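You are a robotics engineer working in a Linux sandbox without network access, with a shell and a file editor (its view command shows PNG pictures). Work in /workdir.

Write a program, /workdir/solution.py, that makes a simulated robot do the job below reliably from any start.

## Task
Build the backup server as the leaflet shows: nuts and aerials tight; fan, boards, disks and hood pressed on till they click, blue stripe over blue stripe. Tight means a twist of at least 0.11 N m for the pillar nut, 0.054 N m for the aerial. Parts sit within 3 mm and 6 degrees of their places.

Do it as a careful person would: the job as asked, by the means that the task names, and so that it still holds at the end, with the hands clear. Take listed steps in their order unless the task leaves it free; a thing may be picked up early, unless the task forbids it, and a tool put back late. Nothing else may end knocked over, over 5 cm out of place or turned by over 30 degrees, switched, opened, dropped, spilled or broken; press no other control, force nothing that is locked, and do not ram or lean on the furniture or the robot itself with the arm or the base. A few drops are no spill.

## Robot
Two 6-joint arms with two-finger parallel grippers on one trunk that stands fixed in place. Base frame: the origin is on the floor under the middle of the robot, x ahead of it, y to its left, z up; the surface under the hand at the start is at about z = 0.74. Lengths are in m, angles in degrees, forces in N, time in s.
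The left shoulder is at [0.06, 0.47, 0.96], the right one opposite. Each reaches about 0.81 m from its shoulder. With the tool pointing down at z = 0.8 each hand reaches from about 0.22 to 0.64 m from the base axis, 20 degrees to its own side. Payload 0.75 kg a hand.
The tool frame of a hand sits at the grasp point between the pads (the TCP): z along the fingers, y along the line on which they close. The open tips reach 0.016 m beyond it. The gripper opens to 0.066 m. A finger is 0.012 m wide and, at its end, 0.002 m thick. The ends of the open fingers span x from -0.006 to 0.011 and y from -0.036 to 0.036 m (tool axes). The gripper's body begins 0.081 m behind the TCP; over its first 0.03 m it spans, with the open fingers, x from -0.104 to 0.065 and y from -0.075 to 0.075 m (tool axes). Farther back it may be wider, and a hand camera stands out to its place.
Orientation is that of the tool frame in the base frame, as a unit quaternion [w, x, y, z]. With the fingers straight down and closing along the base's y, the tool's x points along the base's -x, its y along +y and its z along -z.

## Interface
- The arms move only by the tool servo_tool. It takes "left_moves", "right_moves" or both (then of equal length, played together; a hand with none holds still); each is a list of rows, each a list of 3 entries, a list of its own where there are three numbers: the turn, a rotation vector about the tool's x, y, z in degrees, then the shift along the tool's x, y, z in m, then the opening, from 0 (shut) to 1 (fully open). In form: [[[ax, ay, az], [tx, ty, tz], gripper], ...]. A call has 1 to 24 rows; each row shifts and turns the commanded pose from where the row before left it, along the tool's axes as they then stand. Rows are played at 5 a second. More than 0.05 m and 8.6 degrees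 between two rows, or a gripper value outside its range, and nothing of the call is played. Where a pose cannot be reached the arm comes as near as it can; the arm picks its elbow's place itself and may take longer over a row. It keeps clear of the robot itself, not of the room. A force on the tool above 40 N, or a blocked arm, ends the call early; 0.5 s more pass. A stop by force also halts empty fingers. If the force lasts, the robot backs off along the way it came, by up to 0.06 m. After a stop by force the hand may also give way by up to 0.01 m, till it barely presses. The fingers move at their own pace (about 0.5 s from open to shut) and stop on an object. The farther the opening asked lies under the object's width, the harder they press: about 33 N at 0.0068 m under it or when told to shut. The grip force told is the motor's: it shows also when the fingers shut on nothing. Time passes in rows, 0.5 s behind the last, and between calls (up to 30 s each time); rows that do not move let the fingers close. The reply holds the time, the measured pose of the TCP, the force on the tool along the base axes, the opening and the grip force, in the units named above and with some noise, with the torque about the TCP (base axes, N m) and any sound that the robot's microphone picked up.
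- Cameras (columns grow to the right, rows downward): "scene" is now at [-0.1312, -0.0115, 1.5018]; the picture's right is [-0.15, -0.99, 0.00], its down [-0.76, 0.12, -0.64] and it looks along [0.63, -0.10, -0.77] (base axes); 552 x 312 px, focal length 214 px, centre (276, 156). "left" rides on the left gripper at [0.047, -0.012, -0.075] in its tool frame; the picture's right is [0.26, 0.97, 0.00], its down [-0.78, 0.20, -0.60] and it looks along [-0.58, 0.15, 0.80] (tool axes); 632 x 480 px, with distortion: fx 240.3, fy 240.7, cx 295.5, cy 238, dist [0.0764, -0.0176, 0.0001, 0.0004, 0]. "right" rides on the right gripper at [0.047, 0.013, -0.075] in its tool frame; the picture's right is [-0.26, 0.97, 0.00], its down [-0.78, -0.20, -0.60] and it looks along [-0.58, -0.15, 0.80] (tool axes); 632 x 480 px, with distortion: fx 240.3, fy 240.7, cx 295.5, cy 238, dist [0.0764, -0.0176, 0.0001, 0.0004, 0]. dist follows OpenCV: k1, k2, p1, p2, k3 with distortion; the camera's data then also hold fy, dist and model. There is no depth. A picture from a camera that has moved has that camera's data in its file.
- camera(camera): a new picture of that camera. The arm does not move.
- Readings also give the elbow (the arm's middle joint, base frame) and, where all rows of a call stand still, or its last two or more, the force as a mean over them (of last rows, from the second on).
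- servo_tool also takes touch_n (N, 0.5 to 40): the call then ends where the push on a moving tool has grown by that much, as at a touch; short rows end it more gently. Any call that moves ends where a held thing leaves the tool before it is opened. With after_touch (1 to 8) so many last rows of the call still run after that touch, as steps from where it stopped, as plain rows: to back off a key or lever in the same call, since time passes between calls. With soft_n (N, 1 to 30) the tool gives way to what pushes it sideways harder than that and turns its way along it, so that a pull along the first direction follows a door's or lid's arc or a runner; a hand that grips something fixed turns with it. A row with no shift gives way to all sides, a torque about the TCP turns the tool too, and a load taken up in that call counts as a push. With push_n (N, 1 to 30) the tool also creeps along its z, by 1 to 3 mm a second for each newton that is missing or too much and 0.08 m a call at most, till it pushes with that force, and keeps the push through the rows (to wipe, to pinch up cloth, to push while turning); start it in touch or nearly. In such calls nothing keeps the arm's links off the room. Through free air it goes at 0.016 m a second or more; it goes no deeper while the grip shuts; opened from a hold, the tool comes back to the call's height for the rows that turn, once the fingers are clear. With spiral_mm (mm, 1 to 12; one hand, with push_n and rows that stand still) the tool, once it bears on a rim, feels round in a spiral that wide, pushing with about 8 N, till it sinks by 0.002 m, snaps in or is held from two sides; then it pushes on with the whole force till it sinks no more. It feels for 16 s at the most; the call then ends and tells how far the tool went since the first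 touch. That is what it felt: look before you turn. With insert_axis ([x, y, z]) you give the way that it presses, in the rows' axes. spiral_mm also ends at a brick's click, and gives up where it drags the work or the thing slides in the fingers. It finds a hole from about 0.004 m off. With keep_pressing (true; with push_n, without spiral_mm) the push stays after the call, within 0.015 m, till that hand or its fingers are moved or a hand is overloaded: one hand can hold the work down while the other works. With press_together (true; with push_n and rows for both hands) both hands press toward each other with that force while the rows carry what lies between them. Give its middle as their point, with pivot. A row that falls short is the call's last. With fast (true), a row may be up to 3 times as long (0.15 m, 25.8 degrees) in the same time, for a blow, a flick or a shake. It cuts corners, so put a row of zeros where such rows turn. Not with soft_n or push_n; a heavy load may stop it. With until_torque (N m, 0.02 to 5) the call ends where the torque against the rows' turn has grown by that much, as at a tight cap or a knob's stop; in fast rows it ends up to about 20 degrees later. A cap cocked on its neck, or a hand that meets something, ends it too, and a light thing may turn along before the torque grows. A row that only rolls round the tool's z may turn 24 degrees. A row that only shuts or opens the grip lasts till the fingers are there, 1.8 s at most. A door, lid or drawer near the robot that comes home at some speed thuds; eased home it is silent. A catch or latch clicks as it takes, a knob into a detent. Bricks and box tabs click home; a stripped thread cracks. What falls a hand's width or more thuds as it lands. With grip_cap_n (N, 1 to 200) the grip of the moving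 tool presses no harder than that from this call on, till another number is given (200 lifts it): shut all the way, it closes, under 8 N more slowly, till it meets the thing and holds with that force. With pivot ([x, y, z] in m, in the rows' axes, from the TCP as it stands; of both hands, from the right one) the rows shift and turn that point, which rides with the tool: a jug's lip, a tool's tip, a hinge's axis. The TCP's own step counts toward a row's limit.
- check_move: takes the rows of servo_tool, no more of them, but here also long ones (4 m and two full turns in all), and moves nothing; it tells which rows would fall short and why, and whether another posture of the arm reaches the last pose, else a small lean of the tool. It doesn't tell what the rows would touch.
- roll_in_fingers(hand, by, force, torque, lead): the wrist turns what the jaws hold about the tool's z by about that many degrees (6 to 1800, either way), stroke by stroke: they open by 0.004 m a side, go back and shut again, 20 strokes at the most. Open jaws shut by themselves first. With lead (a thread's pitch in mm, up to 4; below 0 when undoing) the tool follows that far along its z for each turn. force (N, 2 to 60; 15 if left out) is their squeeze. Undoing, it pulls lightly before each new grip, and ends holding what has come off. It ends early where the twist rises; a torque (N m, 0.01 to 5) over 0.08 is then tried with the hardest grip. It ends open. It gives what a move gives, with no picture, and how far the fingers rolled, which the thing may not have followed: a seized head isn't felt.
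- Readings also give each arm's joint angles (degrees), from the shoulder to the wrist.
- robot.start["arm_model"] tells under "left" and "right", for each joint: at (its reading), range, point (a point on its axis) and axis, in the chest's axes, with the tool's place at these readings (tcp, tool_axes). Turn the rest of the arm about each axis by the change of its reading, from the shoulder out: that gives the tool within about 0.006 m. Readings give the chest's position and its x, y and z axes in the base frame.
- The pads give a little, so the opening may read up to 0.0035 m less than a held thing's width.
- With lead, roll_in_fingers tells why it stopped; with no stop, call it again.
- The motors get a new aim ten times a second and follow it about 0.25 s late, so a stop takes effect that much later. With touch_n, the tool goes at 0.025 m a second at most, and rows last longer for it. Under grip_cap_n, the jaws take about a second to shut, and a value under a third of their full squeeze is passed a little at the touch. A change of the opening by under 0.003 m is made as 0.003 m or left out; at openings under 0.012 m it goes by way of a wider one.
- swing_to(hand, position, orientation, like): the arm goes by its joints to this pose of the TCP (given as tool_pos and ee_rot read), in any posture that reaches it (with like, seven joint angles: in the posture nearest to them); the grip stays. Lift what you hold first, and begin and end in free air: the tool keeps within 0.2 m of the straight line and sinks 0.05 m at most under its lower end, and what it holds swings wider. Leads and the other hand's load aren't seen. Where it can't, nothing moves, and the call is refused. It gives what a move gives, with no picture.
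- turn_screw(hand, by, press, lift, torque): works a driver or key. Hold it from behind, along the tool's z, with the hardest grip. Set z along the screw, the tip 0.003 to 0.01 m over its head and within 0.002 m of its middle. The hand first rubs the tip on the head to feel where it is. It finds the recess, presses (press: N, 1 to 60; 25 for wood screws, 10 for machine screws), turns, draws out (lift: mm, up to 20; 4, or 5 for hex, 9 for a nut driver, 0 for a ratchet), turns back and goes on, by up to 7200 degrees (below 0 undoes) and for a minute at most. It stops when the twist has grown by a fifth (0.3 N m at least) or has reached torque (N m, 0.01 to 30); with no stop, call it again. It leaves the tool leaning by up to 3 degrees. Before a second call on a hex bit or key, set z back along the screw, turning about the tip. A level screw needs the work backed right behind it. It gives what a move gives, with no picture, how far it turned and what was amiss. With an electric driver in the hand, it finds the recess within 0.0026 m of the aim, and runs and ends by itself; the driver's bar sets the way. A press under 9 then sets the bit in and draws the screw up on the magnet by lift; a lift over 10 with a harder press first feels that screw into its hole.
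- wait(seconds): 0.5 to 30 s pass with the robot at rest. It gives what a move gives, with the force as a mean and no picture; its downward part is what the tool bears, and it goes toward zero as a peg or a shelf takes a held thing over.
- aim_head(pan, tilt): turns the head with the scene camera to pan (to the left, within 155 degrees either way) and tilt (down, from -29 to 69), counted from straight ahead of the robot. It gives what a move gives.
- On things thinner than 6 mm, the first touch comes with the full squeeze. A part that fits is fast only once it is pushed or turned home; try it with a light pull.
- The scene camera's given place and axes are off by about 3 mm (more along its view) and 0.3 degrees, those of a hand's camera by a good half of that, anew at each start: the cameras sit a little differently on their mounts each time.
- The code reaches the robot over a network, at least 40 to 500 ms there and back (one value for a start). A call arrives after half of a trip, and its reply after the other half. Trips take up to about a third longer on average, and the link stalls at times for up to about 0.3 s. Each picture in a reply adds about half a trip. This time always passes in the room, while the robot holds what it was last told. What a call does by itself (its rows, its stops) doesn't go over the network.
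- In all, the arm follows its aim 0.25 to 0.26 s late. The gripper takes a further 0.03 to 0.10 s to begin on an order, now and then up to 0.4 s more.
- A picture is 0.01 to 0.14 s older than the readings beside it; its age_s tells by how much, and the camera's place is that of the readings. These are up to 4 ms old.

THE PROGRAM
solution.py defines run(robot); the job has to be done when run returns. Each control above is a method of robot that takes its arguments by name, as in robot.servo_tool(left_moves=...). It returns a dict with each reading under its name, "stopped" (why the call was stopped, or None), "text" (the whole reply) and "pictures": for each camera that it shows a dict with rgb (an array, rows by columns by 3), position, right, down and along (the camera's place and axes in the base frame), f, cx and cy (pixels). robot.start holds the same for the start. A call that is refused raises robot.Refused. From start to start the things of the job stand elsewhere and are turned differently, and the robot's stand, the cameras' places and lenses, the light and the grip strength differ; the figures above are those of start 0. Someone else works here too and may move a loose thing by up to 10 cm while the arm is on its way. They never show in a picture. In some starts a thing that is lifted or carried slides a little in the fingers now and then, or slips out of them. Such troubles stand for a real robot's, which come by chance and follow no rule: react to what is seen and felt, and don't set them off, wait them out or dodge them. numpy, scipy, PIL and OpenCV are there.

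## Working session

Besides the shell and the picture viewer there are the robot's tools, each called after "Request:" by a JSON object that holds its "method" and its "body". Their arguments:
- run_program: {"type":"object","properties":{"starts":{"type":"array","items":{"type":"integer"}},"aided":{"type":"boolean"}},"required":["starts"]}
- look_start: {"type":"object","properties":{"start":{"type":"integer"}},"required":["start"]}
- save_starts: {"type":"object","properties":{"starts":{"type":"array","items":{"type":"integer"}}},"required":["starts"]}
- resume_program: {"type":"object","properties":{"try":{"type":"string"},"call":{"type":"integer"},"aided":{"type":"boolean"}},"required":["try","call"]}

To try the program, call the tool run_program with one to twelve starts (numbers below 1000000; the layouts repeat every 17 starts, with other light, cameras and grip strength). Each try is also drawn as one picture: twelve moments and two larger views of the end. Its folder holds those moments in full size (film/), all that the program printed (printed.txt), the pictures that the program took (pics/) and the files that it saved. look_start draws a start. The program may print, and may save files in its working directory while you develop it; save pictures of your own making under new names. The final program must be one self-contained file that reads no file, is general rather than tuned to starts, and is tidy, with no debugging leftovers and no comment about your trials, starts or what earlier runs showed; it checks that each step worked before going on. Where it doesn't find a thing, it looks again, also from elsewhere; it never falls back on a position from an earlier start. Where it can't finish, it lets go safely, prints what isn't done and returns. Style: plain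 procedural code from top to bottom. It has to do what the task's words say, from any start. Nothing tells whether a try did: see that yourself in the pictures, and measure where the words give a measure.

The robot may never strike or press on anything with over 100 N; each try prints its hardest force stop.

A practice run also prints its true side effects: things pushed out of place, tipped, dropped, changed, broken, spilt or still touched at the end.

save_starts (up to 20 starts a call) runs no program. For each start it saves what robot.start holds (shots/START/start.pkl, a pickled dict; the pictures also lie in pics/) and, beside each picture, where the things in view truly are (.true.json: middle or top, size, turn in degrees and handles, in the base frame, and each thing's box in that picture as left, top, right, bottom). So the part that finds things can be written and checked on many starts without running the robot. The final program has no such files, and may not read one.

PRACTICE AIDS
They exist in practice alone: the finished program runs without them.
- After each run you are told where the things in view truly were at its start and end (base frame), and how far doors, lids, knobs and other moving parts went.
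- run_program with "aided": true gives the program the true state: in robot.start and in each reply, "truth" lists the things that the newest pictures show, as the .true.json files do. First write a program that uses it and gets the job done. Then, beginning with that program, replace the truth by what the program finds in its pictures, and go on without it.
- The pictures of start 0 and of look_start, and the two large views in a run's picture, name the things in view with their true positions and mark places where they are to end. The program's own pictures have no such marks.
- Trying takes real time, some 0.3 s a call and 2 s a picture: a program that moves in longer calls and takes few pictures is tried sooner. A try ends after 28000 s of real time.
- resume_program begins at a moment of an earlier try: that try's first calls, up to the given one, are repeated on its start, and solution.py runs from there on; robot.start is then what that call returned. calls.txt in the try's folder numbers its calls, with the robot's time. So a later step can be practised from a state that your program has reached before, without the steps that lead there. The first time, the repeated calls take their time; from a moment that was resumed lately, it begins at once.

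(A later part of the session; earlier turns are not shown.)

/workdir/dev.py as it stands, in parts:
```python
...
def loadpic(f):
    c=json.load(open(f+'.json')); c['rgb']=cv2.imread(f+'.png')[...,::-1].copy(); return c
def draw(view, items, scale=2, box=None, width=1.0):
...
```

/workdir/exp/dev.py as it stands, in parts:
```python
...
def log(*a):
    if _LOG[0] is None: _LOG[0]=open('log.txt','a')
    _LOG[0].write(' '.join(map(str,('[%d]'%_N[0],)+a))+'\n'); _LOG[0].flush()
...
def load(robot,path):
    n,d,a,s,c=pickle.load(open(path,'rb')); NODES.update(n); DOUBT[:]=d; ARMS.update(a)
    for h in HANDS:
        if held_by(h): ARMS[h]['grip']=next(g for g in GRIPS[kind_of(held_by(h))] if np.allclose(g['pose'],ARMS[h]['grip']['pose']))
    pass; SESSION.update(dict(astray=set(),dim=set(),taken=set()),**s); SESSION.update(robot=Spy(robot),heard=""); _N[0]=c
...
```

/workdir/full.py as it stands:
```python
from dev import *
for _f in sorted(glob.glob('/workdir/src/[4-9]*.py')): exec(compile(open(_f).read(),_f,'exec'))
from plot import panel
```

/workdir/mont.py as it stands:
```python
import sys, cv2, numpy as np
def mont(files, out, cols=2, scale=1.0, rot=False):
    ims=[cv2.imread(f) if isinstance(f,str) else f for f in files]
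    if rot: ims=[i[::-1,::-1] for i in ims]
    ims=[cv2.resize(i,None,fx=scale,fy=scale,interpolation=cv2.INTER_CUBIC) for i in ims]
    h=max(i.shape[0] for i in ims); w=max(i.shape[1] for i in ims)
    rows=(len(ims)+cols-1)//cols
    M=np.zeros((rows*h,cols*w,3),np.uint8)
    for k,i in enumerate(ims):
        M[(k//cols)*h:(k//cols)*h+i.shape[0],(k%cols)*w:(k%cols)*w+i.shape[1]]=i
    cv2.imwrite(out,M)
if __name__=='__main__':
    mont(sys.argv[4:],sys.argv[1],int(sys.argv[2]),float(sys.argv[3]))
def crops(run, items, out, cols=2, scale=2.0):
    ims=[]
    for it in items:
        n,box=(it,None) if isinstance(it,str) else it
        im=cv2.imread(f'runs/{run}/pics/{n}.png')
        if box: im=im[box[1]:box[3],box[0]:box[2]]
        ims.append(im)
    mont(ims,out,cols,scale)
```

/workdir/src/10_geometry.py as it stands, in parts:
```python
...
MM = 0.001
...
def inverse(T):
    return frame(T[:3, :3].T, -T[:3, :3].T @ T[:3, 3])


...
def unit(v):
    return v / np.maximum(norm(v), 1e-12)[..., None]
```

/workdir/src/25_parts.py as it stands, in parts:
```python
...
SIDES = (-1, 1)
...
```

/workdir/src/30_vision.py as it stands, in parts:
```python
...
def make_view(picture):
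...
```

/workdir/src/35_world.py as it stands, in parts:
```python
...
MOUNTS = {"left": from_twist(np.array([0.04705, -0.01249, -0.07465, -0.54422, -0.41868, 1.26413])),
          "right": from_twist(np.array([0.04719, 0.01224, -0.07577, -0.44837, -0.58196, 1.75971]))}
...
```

View /workdir/v/a.png

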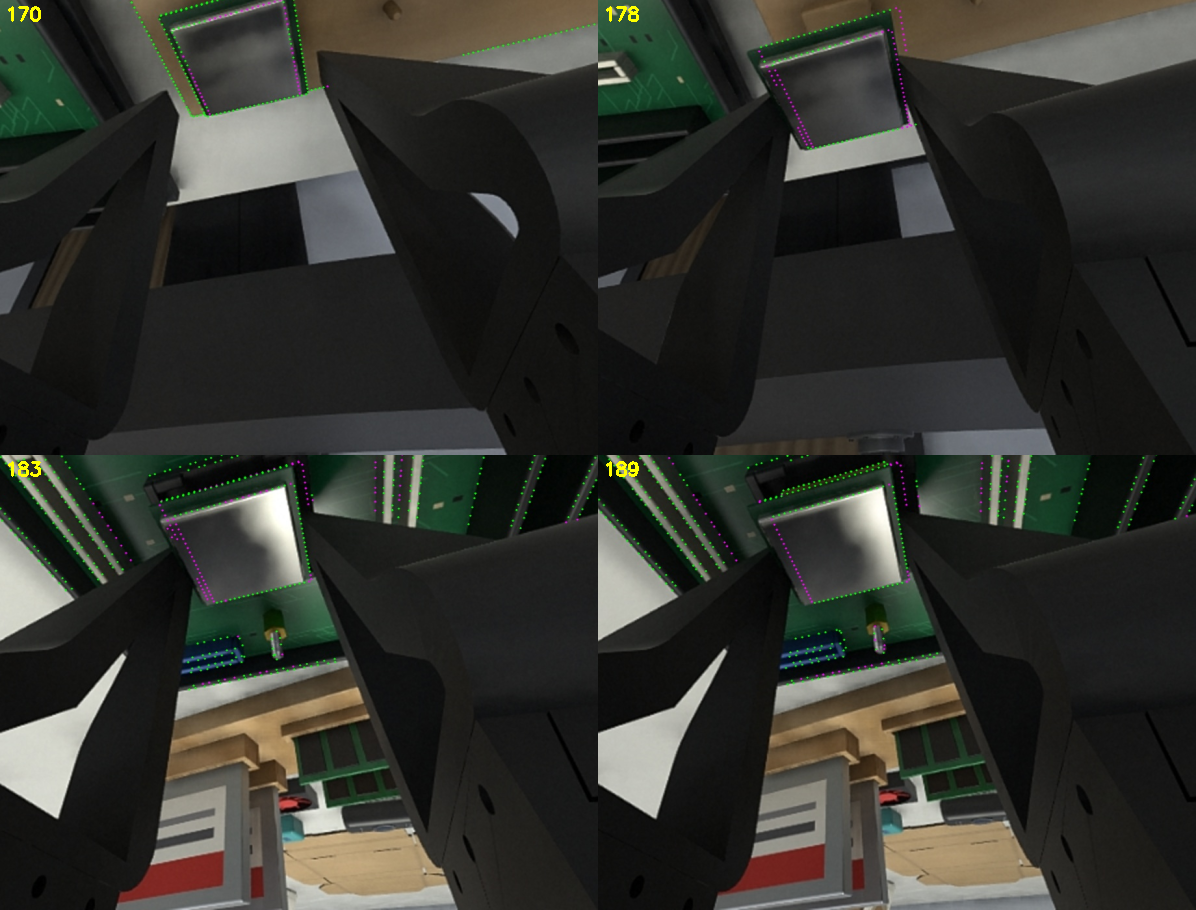

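```bash
cd /workdir && sed -n '/^def survey_view/,$p' src/47_search.py | head -5; grep -n "^def " src/47_search.py; sed -n '/^def overview/,$p' src/47_search.py | head -3; sed -n 170,296p src/47_search.py; head -25 runs/042_start0/calls.txt | cut -c1-100; ls runs/042_start0/pics | head -20; cat dev.py
```

```text
15:def rests_of(name):
20:def tint(rgb):
26:def likeness(view, look):
46:def camera_of(view):
51:def table_map(views, look, height):
62:def stencil(shape, rest, look):
74:def likely_places(name, views, rest, count):
96:def best_first(views, name):
101:def support(view, name):
112:def stored_in(holder):
116:def lay(name, place, rest, shifts, turns):
125:def on_top(name, place, rest):
131:def trial_places(name, views, rest):
152:def search(name, views, rests):
167:def ground(name):
176:def think_again(views):
195:def covered(name, margin, pose=None):
204:def map_the_table(views):
217:def camera_at(x, y, z, tip, swivel):
228:def views_from(lookouts):
240:def first_survey():
258:def still_near(name, views):
265:def find_again(name, views):
284:def find(name):
    clear = clearance(frame(p=np.outer(drops, Z)) @ pose_of(name), balls_of(name), [name]) > 0
    if clear[0] and not clear[-1]:
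        level = frame(pose_of(name)[:3, :3].T)
        insist(None, name, above(pose_of(name), drops[clear.argmin()]), spread_about(level, (50, 50, 0.4), 90))


def think_again(views):
    """Goes through the views once more from the present estimate, which is now near enough for every fit."""
    DOUBT[:] = 0
    for hand in HANDS:
        loosen(hand, WOBBLE)
        loosen(hand + " camera", MOUNT_DOUBT)
        loosen(hand + " joints", 0.15 * OFFSETS_DOUBT)
        look_at_fingers(recall(next(view for view in views if view["hand"] == hand)))
    found = [name for name in THINGS if name in NODES and NODES[name]["parent"] is None]
    for name in found:
        rest = rests_of(name)[0]
        lay(name, pose_of(name) @ inverse(rest), rest, 4, 3)
    for name in found:
        for view in best_first(views, name):
            notice(recall(view), name)
        if kind_of(name) in RODS:
            ground(name)


def covered(name, margin, pose=None):
    """The cells of the table that lie under a thing or within this margin of it."""
    shape, pose = shape_of(name), pose_of(name) if pose is None else pose
    corners = apply(pose, shape["low"] + (shape["high"] - shape["low"]) * np.array(list(np.ndindex(2, 2, 2))))
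    cells = np.zeros(CELLS.shape[:2], np.uint8)
    cv2.fillConvexPoly(cells, cv2.convexHull(np.round((corners[:, :2] - CELLS[0, 0])[:, ::-1] / CELL).astype(np.int32)), 1)
    return cv2.distanceTransform(1 - cells, cv2.DIST_L2, 5) * CELL <= margin


def map_the_table(views):
    """Notes for each cell how far it is from the table's edges and from things that are no part of the job."""
    bare = table_map(views, "table", 0) > 0.3
    under = np.any([covered(name, 0) for name in THINGS], axis=0)
    rows, columns = np.flatnonzero(under.any(1)), np.flatnonzero(under.any(0))
    SESSION["far"] = CELLS[rows[-1], 0, 0] + 0.01
    bare |= np.any([covered(name, 0.045 if name == "hood" else 0.02) for name in THINGS], axis=0)
    near = np.flatnonzero(bare[:, columns[0]:columns[-1]].mean(1) > 0.75)[0]
    bare[:near] = bare[rows[-1] + 4:] = bare[:, :max(columns[0] - 3, 0)] = False
    bare = cv2.medianBlur(bare.astype(np.uint8), 5)
    SESSION["bare"] = cv2.distanceTransform(np.pad(bare, 1), cv2.DIST_L2, 5)[1:-1, 1:-1] * CELL


def camera_at(x, y, z, tip, swivel):
    """A hand's camera that looks down, tipped forward and swivelled by so many degrees."""
    return frame(turn(Z, swivel * DEG) @ turn(Y, -tip * DEG) @ np.array([[0, 1, 0], [1, 0, 0], [0, 0, -1]]), (x, y, z))


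LOOKOUTS = ({"left": ((0.30, 0.13, 1.09, 22, 0), (0.31, 0.10, 1.12, 48, -10), (0.33, 0.33, 1.12, 50, 5), (0.29, 0.32, 1.13, 28, 0)),
             "right": ((0.30, -0.13, 1.09, 20, 0), (0.28, -0.06, 1.12, 38, 10), (0.34, -0.14, 1.12, 52, 0))},
            {"left": ((0.42, 0.19, 1.08, 38, -30), (0.47, 0.32, 1.08, 34, 0), (0.29, 0.05, 1.08, 24, -20), (0.38, 0.46, 1.10, 25, 0)),
             "right": ((0.42, -0.19, 1.08, 38, 30), (0.47, -0.33, 1.08, 32, 10), (0.30, -0.30, 1.08, 15, 0))})


def views_from(lookouts):
    views = []
    for hand in HANDS:
        if held_by(hand) != "hood":
            park(other(hand))
            for lookout in lookouts[hand]:
                travel(hand, joints_for(hand, camera_at(*lookout) @ inverse(MOUNTS[hand])))
                views.append(take_view(hand))
            park(hand)
    return views


def first_survey():
    """Finds all that the job needs, and maps the table."""
    views = []
    for lookouts in LOOKOUTS:
        views += views_from(lookouts)
        for hand in HANDS:
            look_at_fingers(recall(next(view for view in views[::-1] if view["hand"] == hand)))
        missing = [name for name in LARGE + ("fan", "heat sink", "nut 1", "nut 2")
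                   if name not in NODES and not search(name, views, rests_of(name)[:1])]
        if not missing:
            think_again(views)
            map_the_table(views)
        back_to_now()
        if not missing:
            return
    raise Trouble("not found: " + ", ".join(missing))


def still_near(name, views):
    """Looks for a thing within a few centimetres of where it was."""
    face = face_of(name)
    return any([notice(recall(view), face, creep(shifts, shifts / 2), name)
                for view, shifts in zip(best_first(views, face), (8, 2, 2))])


def find_again(name, views):
    """Notes where the views show a thing that has gone astray. False if they do not."""
    if name in NODES and (name in LARGE or NODES[name]["parent"] in THINGS) and still_near(name, views):
        return True
    if face_of(name) != name:
        seat = SEATS["hood"][1]
        if not search("hood", views, [seat]):
            return False
        note("case", None, pose_of("hood") @ inverse(seat), creep(2, 1))
        note("hood", "case", seat, spread(0.2, 0.1))
        return True
    if kind_of(name) not in SIGNS or not search(name, views, rests_of(name)):
        return name in NODES and still_near(name, views)
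    SESSION["taken"].add(name)
    if kind_of(name) in RODS:
        ground(name)
    return True


def find(name):
    """Looks all over the table for a thing that has gone astray."""
    was, views = pose_of(name)[:3, 3] if name in NODES else np.zeros(3), []
    for lookouts in LOOKOUTS:
        views += views_from(lookouts)
        found = find_again(name, views)
        back_to_now()
        if found:
            SESSION["astray"].remove(name)
            if norm(pose_of(name)[:3, 3] - was) < 5 * MM:
                SESSION["dim"].add(name)
            return
    raise Trouble("the " + name + " is nowhere to be seen")
1 0.8 s swing_to
2 1.7 s swing_to
3 5.8 s servo_tool
4 7.7 s servo_tool
5 7.9 s camera
6 10.1 s servo_tool
7 10.3 s camera
8 13.3 s servo_tool
9 13.5 s camera
10 15.5 s servo_tool
11 15.7 s camera
12 18.1 s servo_tool
13 21.8 s servo_tool
14 22.0 s camera
15 24.0 s servo_tool
16 24.2 s camera
17 26.4 s servo_tool
18 26.5 s camera
19 30.6 s servo_tool
20 51.8 s servo_tool
21 57.4 s servo_tool
22 62.1 s servo_tool
23 62.3 s camera
24 64.5 s servo_tool
25 64.6 s camera
000_left.json
000_left.png
000_right.json
000_right.png
000_scene.json
000_scene.png
006_left.json
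006_left.png
008_left.json
008_left.png
011_left.json
011_left.png
013_left.json
013_left.png
017_right.json
017_right.png
019_right.json
019_right.png
021_right.json
021_right.png
import sys, json, glob, pickle, os
sys.path.insert(0,'/workdir')
for _f in sorted(glob.glob('/workdir/src/[1-3]*.py')): exec(compile(open(_f).read(),_f,'exec'))
np.set_printoptions(precision=3, suppress=True, linewidth=200)
def loadpic(f):
    c=json.load(open(f+'.json')); c['rgb']=cv2.imread(f+'.png')[...,::-1].copy(); return c
def draw(view, items, scale=2, box=None, width=1.0):
    im=cv2.resize(view['rgb'][...,::-1],None,fx=scale,fy=scale,interpolation=cv2.INTER_CUBIC)
    for e,pose in items:
        if not len(e['points']): continue
        px=project(view,apply(pose,e['points']))
        w=edge_misfit(view,e,pose,width)[1] if 'places' in e else np.ones(len(px))
        for p,ww in zip(px,w):
            cv2.circle(im,tuple(int(v) for v in np.round((p+0.5)*scale*8-4)),8,(0,255,0) if ww>0.3 else (255,0,255),-1,cv2.LINE_AA,3)
    if box: im=im[int(box[1]*scale):int(box[3]*scale),int(box[0]*scale):int(box[2]*scale)]
    return im
from mont import mont
```

```bash
cd /workdir && cat > tf.py <<'E'
from full import *
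d='runs/042_start0/pics/'
def finger_edges(width):
    tip, heel = np.array([8.54, 0.05, 16.66]), np.array([-1.85, 0.05, 16.66])
    lines = ((tip, heel, np.linspace(0.25, 0.75, 5)), (heel, np.array([-23.14, 5.72, -45]), np.linspace(0.04, 0.85, 30)),
             (tip, np.array([19.95, 30.21, -45]), np.linspace(0.04, 0.45, 30)))
    points = np.vstack([((a + np.outer(shares, b - a)) * MM + Y * width / 2) * (1, side, 1) for side in SIDES for a, b, shares in lines])
    steps = np.vstack([np.tile(unit(b - a) * (1, side, 1) * MM, (len(shares), 1)) for side in SIDES for a, b, shares in lines])
    return dict(points=points, steps=steps, change=np.full((len(points), 3), 100.0), signed=np.zeros(len(points), bool))
n,D,a,s,c=pickle.load(open('runs/042_start0/ck_survey.pkl','rb'))
ims=[]
for f in ('017_right','021_right'):
    v=make_view(loadpic(d+f)); e=finger_edges(0.0659)
    ims.append(draw(v,[(e,inverse(n['right camera']['pose']))],2,(0,120,632,480)))
    ims.append(draw(v,[(e,inverse(MOUNTS['right']))],2,(0,120,632,480)))
mont([cv2.resize(i,None,fx=0.7,fy=0.7,interpolation=cv2.INTER_AREA) for i in ims],'v/a.png',2)
E
python3 tf.py
```

```text
(no output)
```

View /workdir/v/a.png

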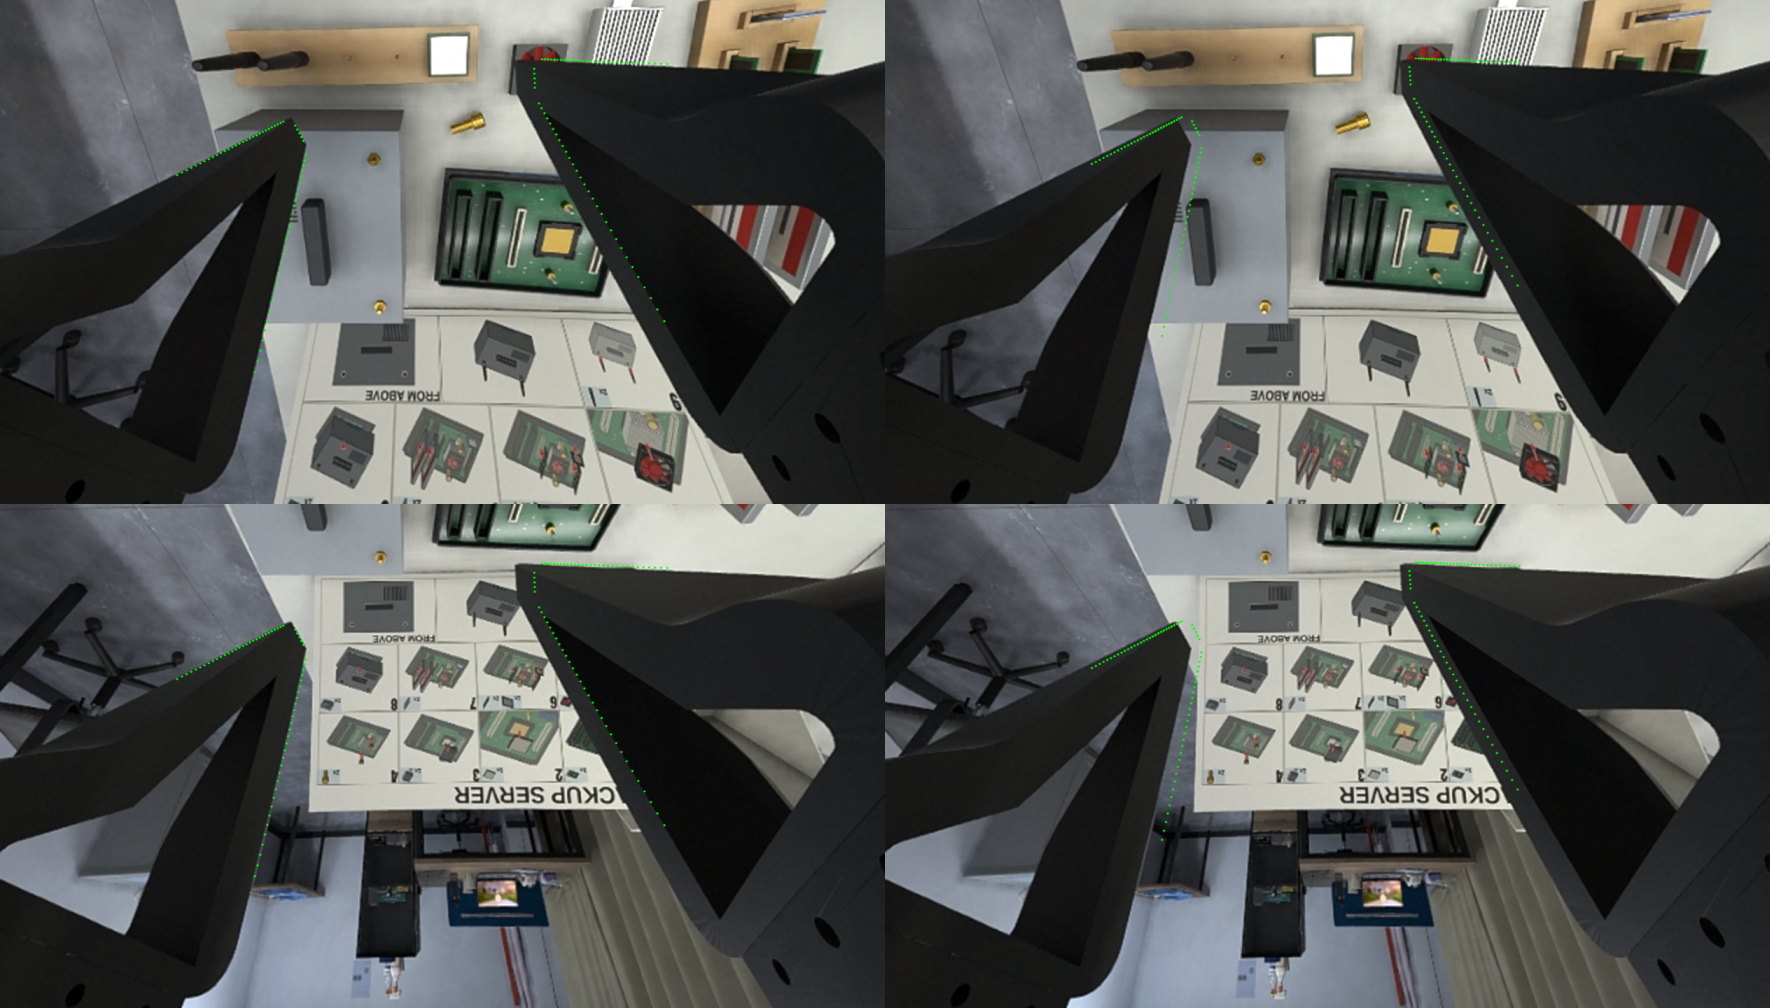

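```bash
cd /workdir && cat > lg.sh <<'E'
#!/bin/bash
# lg.sh RUN from to [all]
f=$(ls -d runs/$1*)/log.txt
if [ -z "$4" ]; then
awk -F'[][]' -v a=$2 -v b=$3 '$2>=a && $2<=b' $f | grep -v "see .* True share 0.[5-9].*surprise [0-2]" | grep -v "let_go\|next_hop\|plan_case_path \.\|step_back\|  roll " | sed 's/  */ /g; s/array(//g' | cut -c1-150
else awk -F'[][]' -v a=$2 -v b=$3 '$2>=a && $2<=b' $f | sed 's/  */ /g; s/array(//g' | cut -c1-150; fi
E
chmod +x lg.sh; ./lg.sh 042_start1 19 1100 | grep -v "sliding" | head -170
```

```text
[19] CHECKPOINT survey call 19
[19] plan_case_path done 12s 
[19] pick left heat sink [392 9 740 -95 0] lean 0 w 46
[31] pick done 27s ('F [-2. 0.9 3.8] T [ 0.14 0. -0.05] w 45.4 sq 30', [ 0.7, -0. , -4.2, -0. , 0.4, -0. ]))
[33] put left [332 366 740 0 0]
[43] put done 20s F [ 1.4 -1.2 -2.3] T [0.06 0.02 0. ] w 56.2 sq 0
[43] pick left fan [375 126 740 161 0] lean 0 w 46
[54] pick done 16s ('F [ 3.3 -3.6 -0.2] T [ 0.06 0. -0.01] w 45.0 sq 31', [-0.1, -0. , 1.4, 0. , -0. , 0. ]))
[56] put left [320 234 740 0 0]
[66] put done 23s F [-0.5 -0.4 -2.7] T [-0.05 -0.02 0.04] w 55.8 sq 0
[66] slide_case .
[66] pick right case [562 -16 740 -83 0] lean 32 w 16
[80] pick done 22s ('F [ 5.3 7. -0.2] T [-0.26 0.13 -0.16] w 15.8 sq 31', [-0.3, -0. , -0. , 0. , -0.1, 0. ]))
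[82] see case True share 0.48 n 739 surprise 0.8 [-0.3 -0.9 1.2 -0.1 0.8 1.2]
[86] slide_case done 33s ([ -79. , -170. , -0.1, 0. , -0. , -29.8]), 'true [0.568, -0.002, 0.757] yaw -83.0 tilt 0 est-true [4. 1. 0.]')
[86] plan_case_path done 6s 
[86] slide_case .
[86] pick right case [572 -1 740 -83 0] lean 32 w 16
[98] pick done 29s ('F [-1.2 0.1 1. ] T [-0.09 0.12 -0.03] w 15.8 sq 31', [-1.2, 0. , 0.7, -0. , -0. , 0. ]))
[104] slide_case done 40s ([ -72.3, -194.7, -0. , 0. , -0. , -29.6]), 'true [0.579, 0.013, 0.757] yaw -83.0 tilt 0 est-true [3. 1. 0.]')
[104] plan_case_path done 7s 
[104] slide_case .
[104] pick left case [582 14 740 -83 0] lean 24 w 10
[118] pick done 32s ('F [-6.5 6.5 3.7] T [-0.12 -0.13 -0.11] w 9.4 sq 31', [-0.4, -0. , 0.7, -0. , -0.1, -0. ]))
[130] slide_case done 58s ([ -20.9, -148.7, 0. , -0. , -0. , -18.1]), 'true [0.504, 0.066, 0.757] yaw -81.0 tilt 0 est-true [4. 0. 0.]')
[130] plan_case_path done 5s 
[130] slide_case .
[130] pick left case [508 66 740 -80 0] lean 16 w 10
[139] pick done 21s ('F [-5.6 6.6 0.2] T [-0.02 -0.1 -0.03] w 9.4 sq 31', [-0.7, -0. , 2. , -0. , 0.1, 0. ]))
[157] slide_case done 66s ([ 0.5, 2.1, -0. , 0. , -0. , -3.8]), 'true [0.375, 0.068, 0.757] yaw -112.0 tilt 0 est-true [ 3. -0. 0.]')
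[157] pick left processor [342 -78 762 -98 0] lean -16 w 38
[167] pick done 21s ('F [ 1.6 -5.1 0.4] T [ 0.02 -0.04 -0.02] w 36.4 sq 31', [ 1.2, 0. , -0.2, 0. , -0.1, 0. ]))
[169] line_up left [-33 0 17 0 0] 0.006
[177] line_up done 21s [ 1. 0.2 -0.8 0.5 -1.1 0.1]
[178] push to 0.0 2N -> [ 0.2 -0.5 1.1] [ 0. -0.1 -0.3] F [-2.3 2.1 8.1] T [-0.03 -0.04 0.07] w 36.4 sq 31
[179] push to 0.0 5N -> [ 0.1 -0.2 0.9] [ 0.3 0.4 -0.8] F [-0.8 0.2 12.4] T [-0.12 -0.12 0. ] w 36.4 sq 31
[183] BUILT processor True calls 164 real 390 true [0.387, 0.099, 0.76] yaw -112.0 tilt 0 est-true [ 4. -1. -0.]
[183] CHECKPOINT done processor call 183
[183] pick left heat sink [331 366 740 0 0] lean 0 w 46
[190] pick done 15s ('F [1.3 0.2 8.5] T [-0.16 0.2 -0.15] w 45.0 sq 31', [-0.3, 0. , -0.9, 0. , 0.1, -0. ]))
[192] line_up left [-33 0 22 0 0] 0.013999999999999999
[197] line_up done 14s [-1. 0.1 -0.9 0. 0.2 -0.2]
[198] push to 8.0 2N -> [-0.9 -1.2 4.6] [-0.4 0.3 0.1] F [ 0.4 -1.3 1.5] T [ 0.04 -0.04 0.05] w 45.0 sq 31
[199] push to 0.0 3N -> [-1.3 -0.6 -0.7] [-0.2 0.1 0.2] F [ 2.3 -2.6 8.7] T [ 0.14 0.25 -0.02] w 45.0 sq 31
[200] push to 0.0 5N -> [-0.9 -0.9 -0.1] [ 0.3 0.1 -0.1] F [ 2.2 -1.8 -1.8] T [-0.02 -0.09 0.07] w 45.0 sq 30
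[204] BUILT heat sink True calls 21 real 44 true [0.387, 0.099, 0.775] yaw -112.0 tilt 0 est-true [ 4. -1. 0.]
[204] CHECKPOINT done heat sink call 204
[204] pick right nut 1 [ 353 -267 744 69 82] lean -67 w 15
[216] pick done 28s ('F [ 1. 1.1 19.9] T [0.27 0.74 0.04] w 14.4 sq 31', [ 1. , 0. , 4.1, -0. , 0.5, -0. ]))
[218] see nut 1 True share 0.37 n 56 surprise 5.3 [-0. 1.6 -0.4 1.7 0.8 0. ]
[218] put right [500 78 740 75 0]
[221] see nut 1 True share 0.34 n 55 surprise 1.5 [-0.3 0.3 -0. 0.3 0.5 0. ]
[228] see nut 1 True share 0.67 n 64 surprise 4.7 [-5.6 2.1 2.7 -0. -0. 0.1]
[228] put done 24s F [ 4.4 4.5 -4.9] T [0.03 0. 0.01] w 24.5 sq 0
[228] pick left nut 1 [ 496 75 740 -120 0] lean 0 w 15
[236] see nut 1 True share 0.46 n 56 surprise 2.0 [ 0.8 -0.2 0.3 -0.1 0. 0. ]
[242] pick done 25s ('F [-7.8 6.8 1.2] T [-0.03 -0.08 -0.05] w 14.4 sq 32', [-0.8, -0. , -2. , -0. , -0.2, 0. ]))
[244] see nut 1 True share 0.47 n 36 surprise 0.8 [-0.5 -0.1 -0.3 -0.1 0.1 -0. ]
[244] line_up left [-33 -44 26 180 0] 0.01
[248] see nut 1 True share 0.49 n 38 surprise 1.8 [ 0.3 0.1 -0. 0.2 0.6 0. ]
[253] line_up done 24s [-1.1 -0.1 -1.6 -0.1 0.7 0. ]
[254] push to 4.0 2N -> [-0.1 -0.4 3.9] [ 0.1 0. -0.1] F [-0.7 1.2 5. ] T [ 0.06 -0.12 0.03] w 14.4 sq 31
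[256] take_again left nut 1
[262] take_again done 9s ('F [ 0. -1.4 1.3] T [ 0.11 0.11 -0.05] w 14.4 sq 31', [ 1.3, -0.3, 39.9]), 'true [0.346, 0.115, 0.787] yaw 156.0 tilt 0 est-
[265] take_again left nut 1
[270] take_again done 8s ('F [ 1.2 -4.4 0.2] T [-0.08 -0.1 0.01] w 14.8 sq 31', [ 0.2, -0.5, 40.1]), 'true [0.349, 0.117, 0.786] yaw -143.0 tilt 0 est
[273] take_again left nut 1
[276] take_again done 6s ('F [ 1.5 -2.8 -0.2] T [ 0.1 -0.12 -0.05] w 14.4 sq 31', [ 0.5, -0.4, 40.3]), 'true [0.348, 0.119, 0.786] yaw -80.0 tilt 0 es
[279] take_again left nut 1
[284] take_again done 8s ('F [-3.5 2.6 2.8] T [ 0.12 -0.06 0.05] w 14.8 sq 30', [ 0.5, 0.1, 39.6]), 'true [0.349, 0.12, 0.785] yaw -16.0 tilt 0 est-tr
[287] take_again left nut 1
[294] take_again done 10s ('F [ 3.6 -2.5 0.7] T [0.08 0.15 0.07] w 14.4 sq 32', [ 0.9, -0.1, 39.7]), 'true [0.349, 0.12, 0.784] yaw 48.0 tilt 0 est-tr
[297] take_again left nut 1
[301] take_again done 9s ('F [-2.4 2.1 3.8] T [-0.04 -0.11 -0.03] w 14.8 sq 31', [ 1.3, -0.6, 38.3]), 'true [0.348, 0.12, 0.784] yaw 113.0 tilt 0 est-
[304] take_again left nut 1
[309] take_again done 11s ('F [-4.6 2.2 0.9] T [-0.07 -0.14 0.01] w 14.4 sq 31', [ 1. , -0.7, 40.3]), 'true [0.347, 0.121, 0.783] yaw 176.0 tilt 0 est
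[316] take_again left nut 1
[320] take_again done 7s ('F [ 4.1 -3.4 0.2] T [ 0.02 -0.12 0.09] w 14.8 sq 31', [ 0.3, -0.9, 40.5]), 'true [0.347, 0.121, 0.783] yaw 43.0 tilt 0 est-
[328] BUILT nut 1 True calls 124 real 282 true [0.347, 0.121, 0.783] yaw 43.0 tilt 0 est-true [ 4. -1. 0.]
[328] CHECKPOINT done nut 1 call 328
[328] pick left nut 2 [ 341 -156 758 147 81] lean -38 w 15
[331] see peg holder True share 0.58 n 445 surprise 3.2 [-0.6 1.4 -1.5 -0.1 -0.1 0.2]
[339] pick done 22s ('F [ 0.6 -5.4 0.1] T [ 0.06 -0.01 0.08] w 14.8 sq 31', [ 0.5, 0. , 0.4, -0. , -0.1, -0. ]))
[341] put left [332 318 740 45 0]
[350] put done 16s F [ 1.9 -3. -3.8] T [-0.09 -0.02 -0.03] w 24.5 sq 0
[350] pick left nut 2 [333 320 740 45 0] lean 0 w 15
[361] pick done 13s ('F [-1.3 1.1 0.4] T [-0.04 -0.03 -0.03] w 14.8 sq 30', [-0.7, 0. , 0.5, -0. , -0.2, -0. ]))
[363] line_up left [-33 44 26 45 0] 0.01
[371] line_up done 20s [-0.7 -0.1 2.1 -0.2 1.3 -0. ]
[372] push to 4.0 2N -> [0.2 0.6 4.6] [ 0.1 -0.1 -0. ] F [ 1.7 -2.7 9.7] T [ 0.15 0.14 -0.07] w 14.8 sq 31
[374] take_again left nut 2
[381] take_again done 9s ('F [-3.6 2.2 3.2] T [-0.18 0.01 -0.04] w 14.8 sq 31', [-1.2, 0.2, 40.5]), 'true [0.428, 0.085, 0.787] yaw -88.0 tilt 0 est-t
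[384] take_again left nut 2
[391] take_again done 8s ('F [ 2.9 -2.2 -0.4] T [-0.03 0.06 0.01] w 14.8 sq 31', [ 0.9, -0.1, 41.2]), 'true [0.428, 0.085, 0.786] yaw -24.0 tilt 0 est
[394] take_again left nut 2
[398] take_again done 6s ('F [ 4.4 -5.2 0.2] T [ 0.15 -0.02 -0.08] w 14.8 sq 31', [ 0.2, 0.3, 40.7]), 'true [0.427, 0.087, 0.785] yaw 39.0 tilt 0 est-
[401] take_again left nut 2
[405] take_again done 6s ('F [ 2.2 -2.5 0.3] T [-0.14 0.01 -0.03] w 14.8 sq 31', [ 0. , 0.1, 41. ]), 'true [0.427, 0.089, 0.785] yaw 102.0 tilt 0 est-
[408] take_again left nut 2
[413] take_again done 8s ('F [ 0.6 -1.7 -0.6] T [-0.07 0.08 -0.05] w 14.4 sq 31', [ 1.8, 0.1, 40.5]), 'true [0.426, 0.09, 0.784] yaw 164.0 tilt 0 est-
[420] take_again left nut 2
[425] take_again done 8s ('F [1.1 1.2 0.1] T [-0.03 -0.11 0.06] w 14.4 sq 31', [ 2. , -0.2, 40.5]), 'true [0.426, 0.093, 0.784] yaw -146.0 tilt 0 est-
[428] take_again left nut 2
[435] take_again done 9s ('F [ 6. -5.4 0.2] T [ 0.03 0.16 -0.05] w 14.8 sq 31', [ 1., -0., 39.]), 'true [0.425, 0.095, 0.783] yaw -80.0 tilt 0 est-tru
[448] BUILT nut 2 True calls 120 real 230 true [0.425, 0.095, 0.783] yaw -80.0 tilt 0 est-true [ 3. -1. 0.]
[448] CHECKPOINT done nut 2 call 448
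[448] pick left fan [320 233 740 0 0] lean 0 w 46
[458] pick done 17s ('F [-1.4 0.7 -0.9] T [-0.02 -0.02 0.03] w 45.0 sq 31', [-0.5, 0. , 1.5, -0. , -0.1, 0. ]))
[460] line_up left [ 0 0 22 0 0] 0.0066
[466] line_up done 17s [ 0. -0. 0.5 -0.2 0. 0.1]
[467] push to 0.6 2N -> [ 0. -0.5 1.2] [ 0.3 0.1 -0.3] F [-1.8 3.3 3.6] T [-0.05 0.04 0.01] w 45.0 sq 31
[468] push to 0.0 9N -> [ 0.2 -0.3 1. ] [-0. -0.3 0.1] F [-1.6 1.7 11.5] T [ 0.09 0.14 -0.1 ] w 45.0 sq 32
[469] push to 0.0 14N -> [ 0.3 -0.1 0.8] [ 0.2 0.1 -0.2] F [ 0.8 0.3 18.7] T [0.11 0.17 0.02] w 45.0 sq 31
[470] <servo_tool> None ['heard: snap']
[470] push to 0.0 19N -> [-0.4 -0.3 0.1] [-0. -0.2 -0.1] F [ 2.6 -2.4 22.1] T [ 0.2 -0.07 -0.29] w 45.0 sq 31
[474] BUILT fan True calls 26 real 56 true [0.382, 0.112, 0.79] yaw 70.0 tilt 0 est-true [ 3. -2. 0.]
[474] CHECKPOINT done fan call 474
[474] pick left wireless card [401 241 754 -95 0] lean 0 w 4
[483] pick done 17s ('F [-1.8 0.8 0.6] T [-0.02 -0.07 0.01] w 2.9 sq 31', [-0.9, -0. , 0.7, 0. , -0.3, 0. ]))
[485] line_up left [-68 -55 12 0 0] 0.0101
[490] line_up done 14s [-0.9 -0. 0.6 0. -0.3 0. ]
[491] push to 4.1 2N -> [-0.1 -0.3 4.1] [-0.1 0. -0.1] F [-4.2 4.6 5.9] T [ 0.05 0.09 -0.01] w 2.9 sq 31
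[492] push to 0.0 3N -> [ 0. -0.4 2.1] [ 0.2 -0.1 -0.1] F [ 0.6 0.1 10.2] T [0. 0.08 0. ] w 2.9 sq 31
[493] <servo_tool> None ['heard: snap']
[493] push to 0.0 9N -> [-0. -0.3 -1.2] [-0.1 0. -0. ] F [-0.9 2.8 7.4] T [ 0.01 0.04 -0.01] w 2.9 sq 31
[497] BUILT wireless card True calls 23 real 53 true [0.343, 0.163, 0.768] yaw -110.0 tilt 1 est-true [ 3. -1. 1.]
[497] CHECKPOINT done wireless card call 497
[497] pick left memory 1 [466 258 754 -95 0] lean 0 w 4
[506] pick done 22s ('F [ 0.9 -2.1 2.2] T [-0.04 0.07 0. ] w 2.9 sq 31', [ 1.3, -0. , -0.5, -0. , 0.2, 0. ]))
[508] line_up left [-79 0 12 0 0] 0.0101
[516] line_up done 23s [ 1.3 -0. -0.6 -0. 0.2 0. ]
[517] push to 4.1 2N -> [-0.1 -0.5 4.9] [0.1 0. 0. ] F [ 0.7 -1.4 5.3] T [ 0.02 0. -0.09] w 2.9 sq 31
[518] push to 0.0 3N -> [-0.1 -0.2 3.5] [ 0. -0. 0.1] F [-2.6 2. 10.4] T [0.14 0.02 0.01] w 2.9 sq 31
[519] push to 0.0 3N -> [-0.3 -0.2 2.7] [ 0.1 -0. 0.1] F [-1.8 2.5 10.6] T [0.07 0.04 0.02] w 2.9 sq 31
[520] push to 0.0 3N -> [-0.2 -0.1 2.5] [0. 0. 0.1] F [-6.5 5.7 11. ] T [-0.02 -0.11 0.01] w 2.9 sq 31
[521] push to 0.0 5N -> [-0.2 -0.2 2.3] [0. 0.1 0.1] F [-2.2 2.7 13.5] T [ 0.06 -0.04 0. ] w 2.9 sq 31
[522] <servo_tool> None ['heard: snap']
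[522] push to 0.0 9N -> [-0.2 -0.4 -1.3] [-0.1 -0.3 0.5] F [-0.3 -0.3 10.7] T [-0.07 0.01 -0.05] w 2.9 sq 31
[526] BUILT memory 1 True calls 29 real 78 true [0.398, 0.155, 0.767] yaw -109.0 tilt 0 est-true [ 4. -1. 1.]
[526] CHECKPOINT done memory 1 call 526
[526] pick left memory 2 [462 213 753 -95 0] lean 0 w 4
[529] see memory 2 True share 0.65 n 101 surprise 3.3 [-1.3 -0. -0. -0. 2.2 -0. ]
[535] pick done 15s ('F [ 4.7 -3.6 0.1] T [-0.03 -0.02 -0.04] w 2.9 sq 31', [ 0.5, -0. , 0.2, -0. , 0.1, 0. ]))
[537] line_up left [13 0 12 0 0] 0.0101
[544] line_up done 21s [ 0.5 -0. 0.2 -0. 0.1 0. ]
[545] push to 4.1 2N -> [-0.2 0. 4.6] [-0.2 0.2 0. ] F [-3.8 4. 6.4] T [ 0.09 0.01 -0.01] w 2.9 sq 31
[546] push to 0.0 3N -> [-0.2 -0.1 1.9] [-0. 0.1 0. ] F [-3.9 5.1 11.4] T [-0.07 -0.15 -0.01] w 2.9 sq 31
[547] <servo_tool> None ['heard: snap']
[547] push to 0.0 9N -> [-0.4 -0.1 -1.2] [-0.1 -0. 0.2] F [-0.3 0.4 11.5] T [-0.09 -0.1 -0.03] w 2.9 sq 31
[551] BUILT memory 2 True calls 25 real 58 true [0.367, 0.068, 0.767] yaw -109.0 tilt 0 est-true [ 4. -1. 1.]
[551] CHECKPOINT done memory 2 call 551
[551] pick left disk 1 [582 248 753 -95 0] lean 0 w 10
[556] see card holder True share 0.47 n 278 surprise 1.4 [-0.7 -0.2 -0.5 0. 0.5 -0.1]
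[556] see disk 1 True share 0.41 n 141 surprise 1.5 [-0.5 -0.2 -0.4 -0.1 -0.6 0.1]
[558] see card holder True share 0.45 n 277 surprise 1.0 [-0.1 -0. -0.1 0. 0.2 0. ]
[558] see disk 1 True share 0.40 n 149 surprise 1.8 [ 0.5 0.3 0.2 0.2 -0.6 0.1]
[561] pick done 22s ('F [ 3.6 -1. 0.4] T [ 0.03 -0.07 -0.06] w 8.6 sq 30', [-1.4, -0. , 1.1, 0. , -0.3, -0. ]))
[563] line_up left [45 0 12 0 0] 0.0201
[570] line_up done 18s [-1.4 -0. 1.1 0. -0.3 -0. ]
[571] push to 14.1 2N -> [-0.4 1.6 10.8] [ 0.1 -0.1 0.2] F [0.3 0.7 2.1] T [-0.09 -0.15 -0.03] w 8.6 sq 31
[572] push to 5.8 3N -> [-1. 1.5 0.1] [-0.1 0.1 0.2] F [ 0.6 -0.8 1.2] T [-0.04 -0.06 -0.03] w 8.6 sq 31
[573] push to 0.0 9N -> [-0.3 1.4 -0.6] [ 0. -0.1 0.2] F [ 2.2 -1.8 1.2] T [ 0.01 -0.16 -0.09] w 8.6 sq 31
[574] <servo_tool> None ['heard: snap']
[574] push to 0.0 14N -> [-0.8 1. -2.2] [-0.6 0.3 0.2] F [-1.5 3.5 17.2] T [ 0.01 0. -0.01] w 8.6 sq 31
[578] BUILT disk 1 True calls 27 real 68 true [0.356, 0.038, 0.787] yaw -110.0 tilt 0 est-true [ 4. -1. 1.]
[578] CHECKPOINT done disk 1 call 578
[578] pick left disk 2 [578 203 753 -95 0] lean 0 w 10
[582] see disk 2 True share 0.36 n 100 surprise 2.0 [-0.1 -0. 0.2 1.2 -1. 1. ]
[584] see disk 2 False share 0.33 n 119 surprise 4.5 [ 0.3 0.2 0. 0.3 -0. -0.7]
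[590] pick done 29s ('F [ 5.8 -2.8 -0.2] T [ 0. 0.01 -0.02] w 8.6 sq 31', [-0.9, -0. , 0.9, 0. , -0.4, 0. ]))
```

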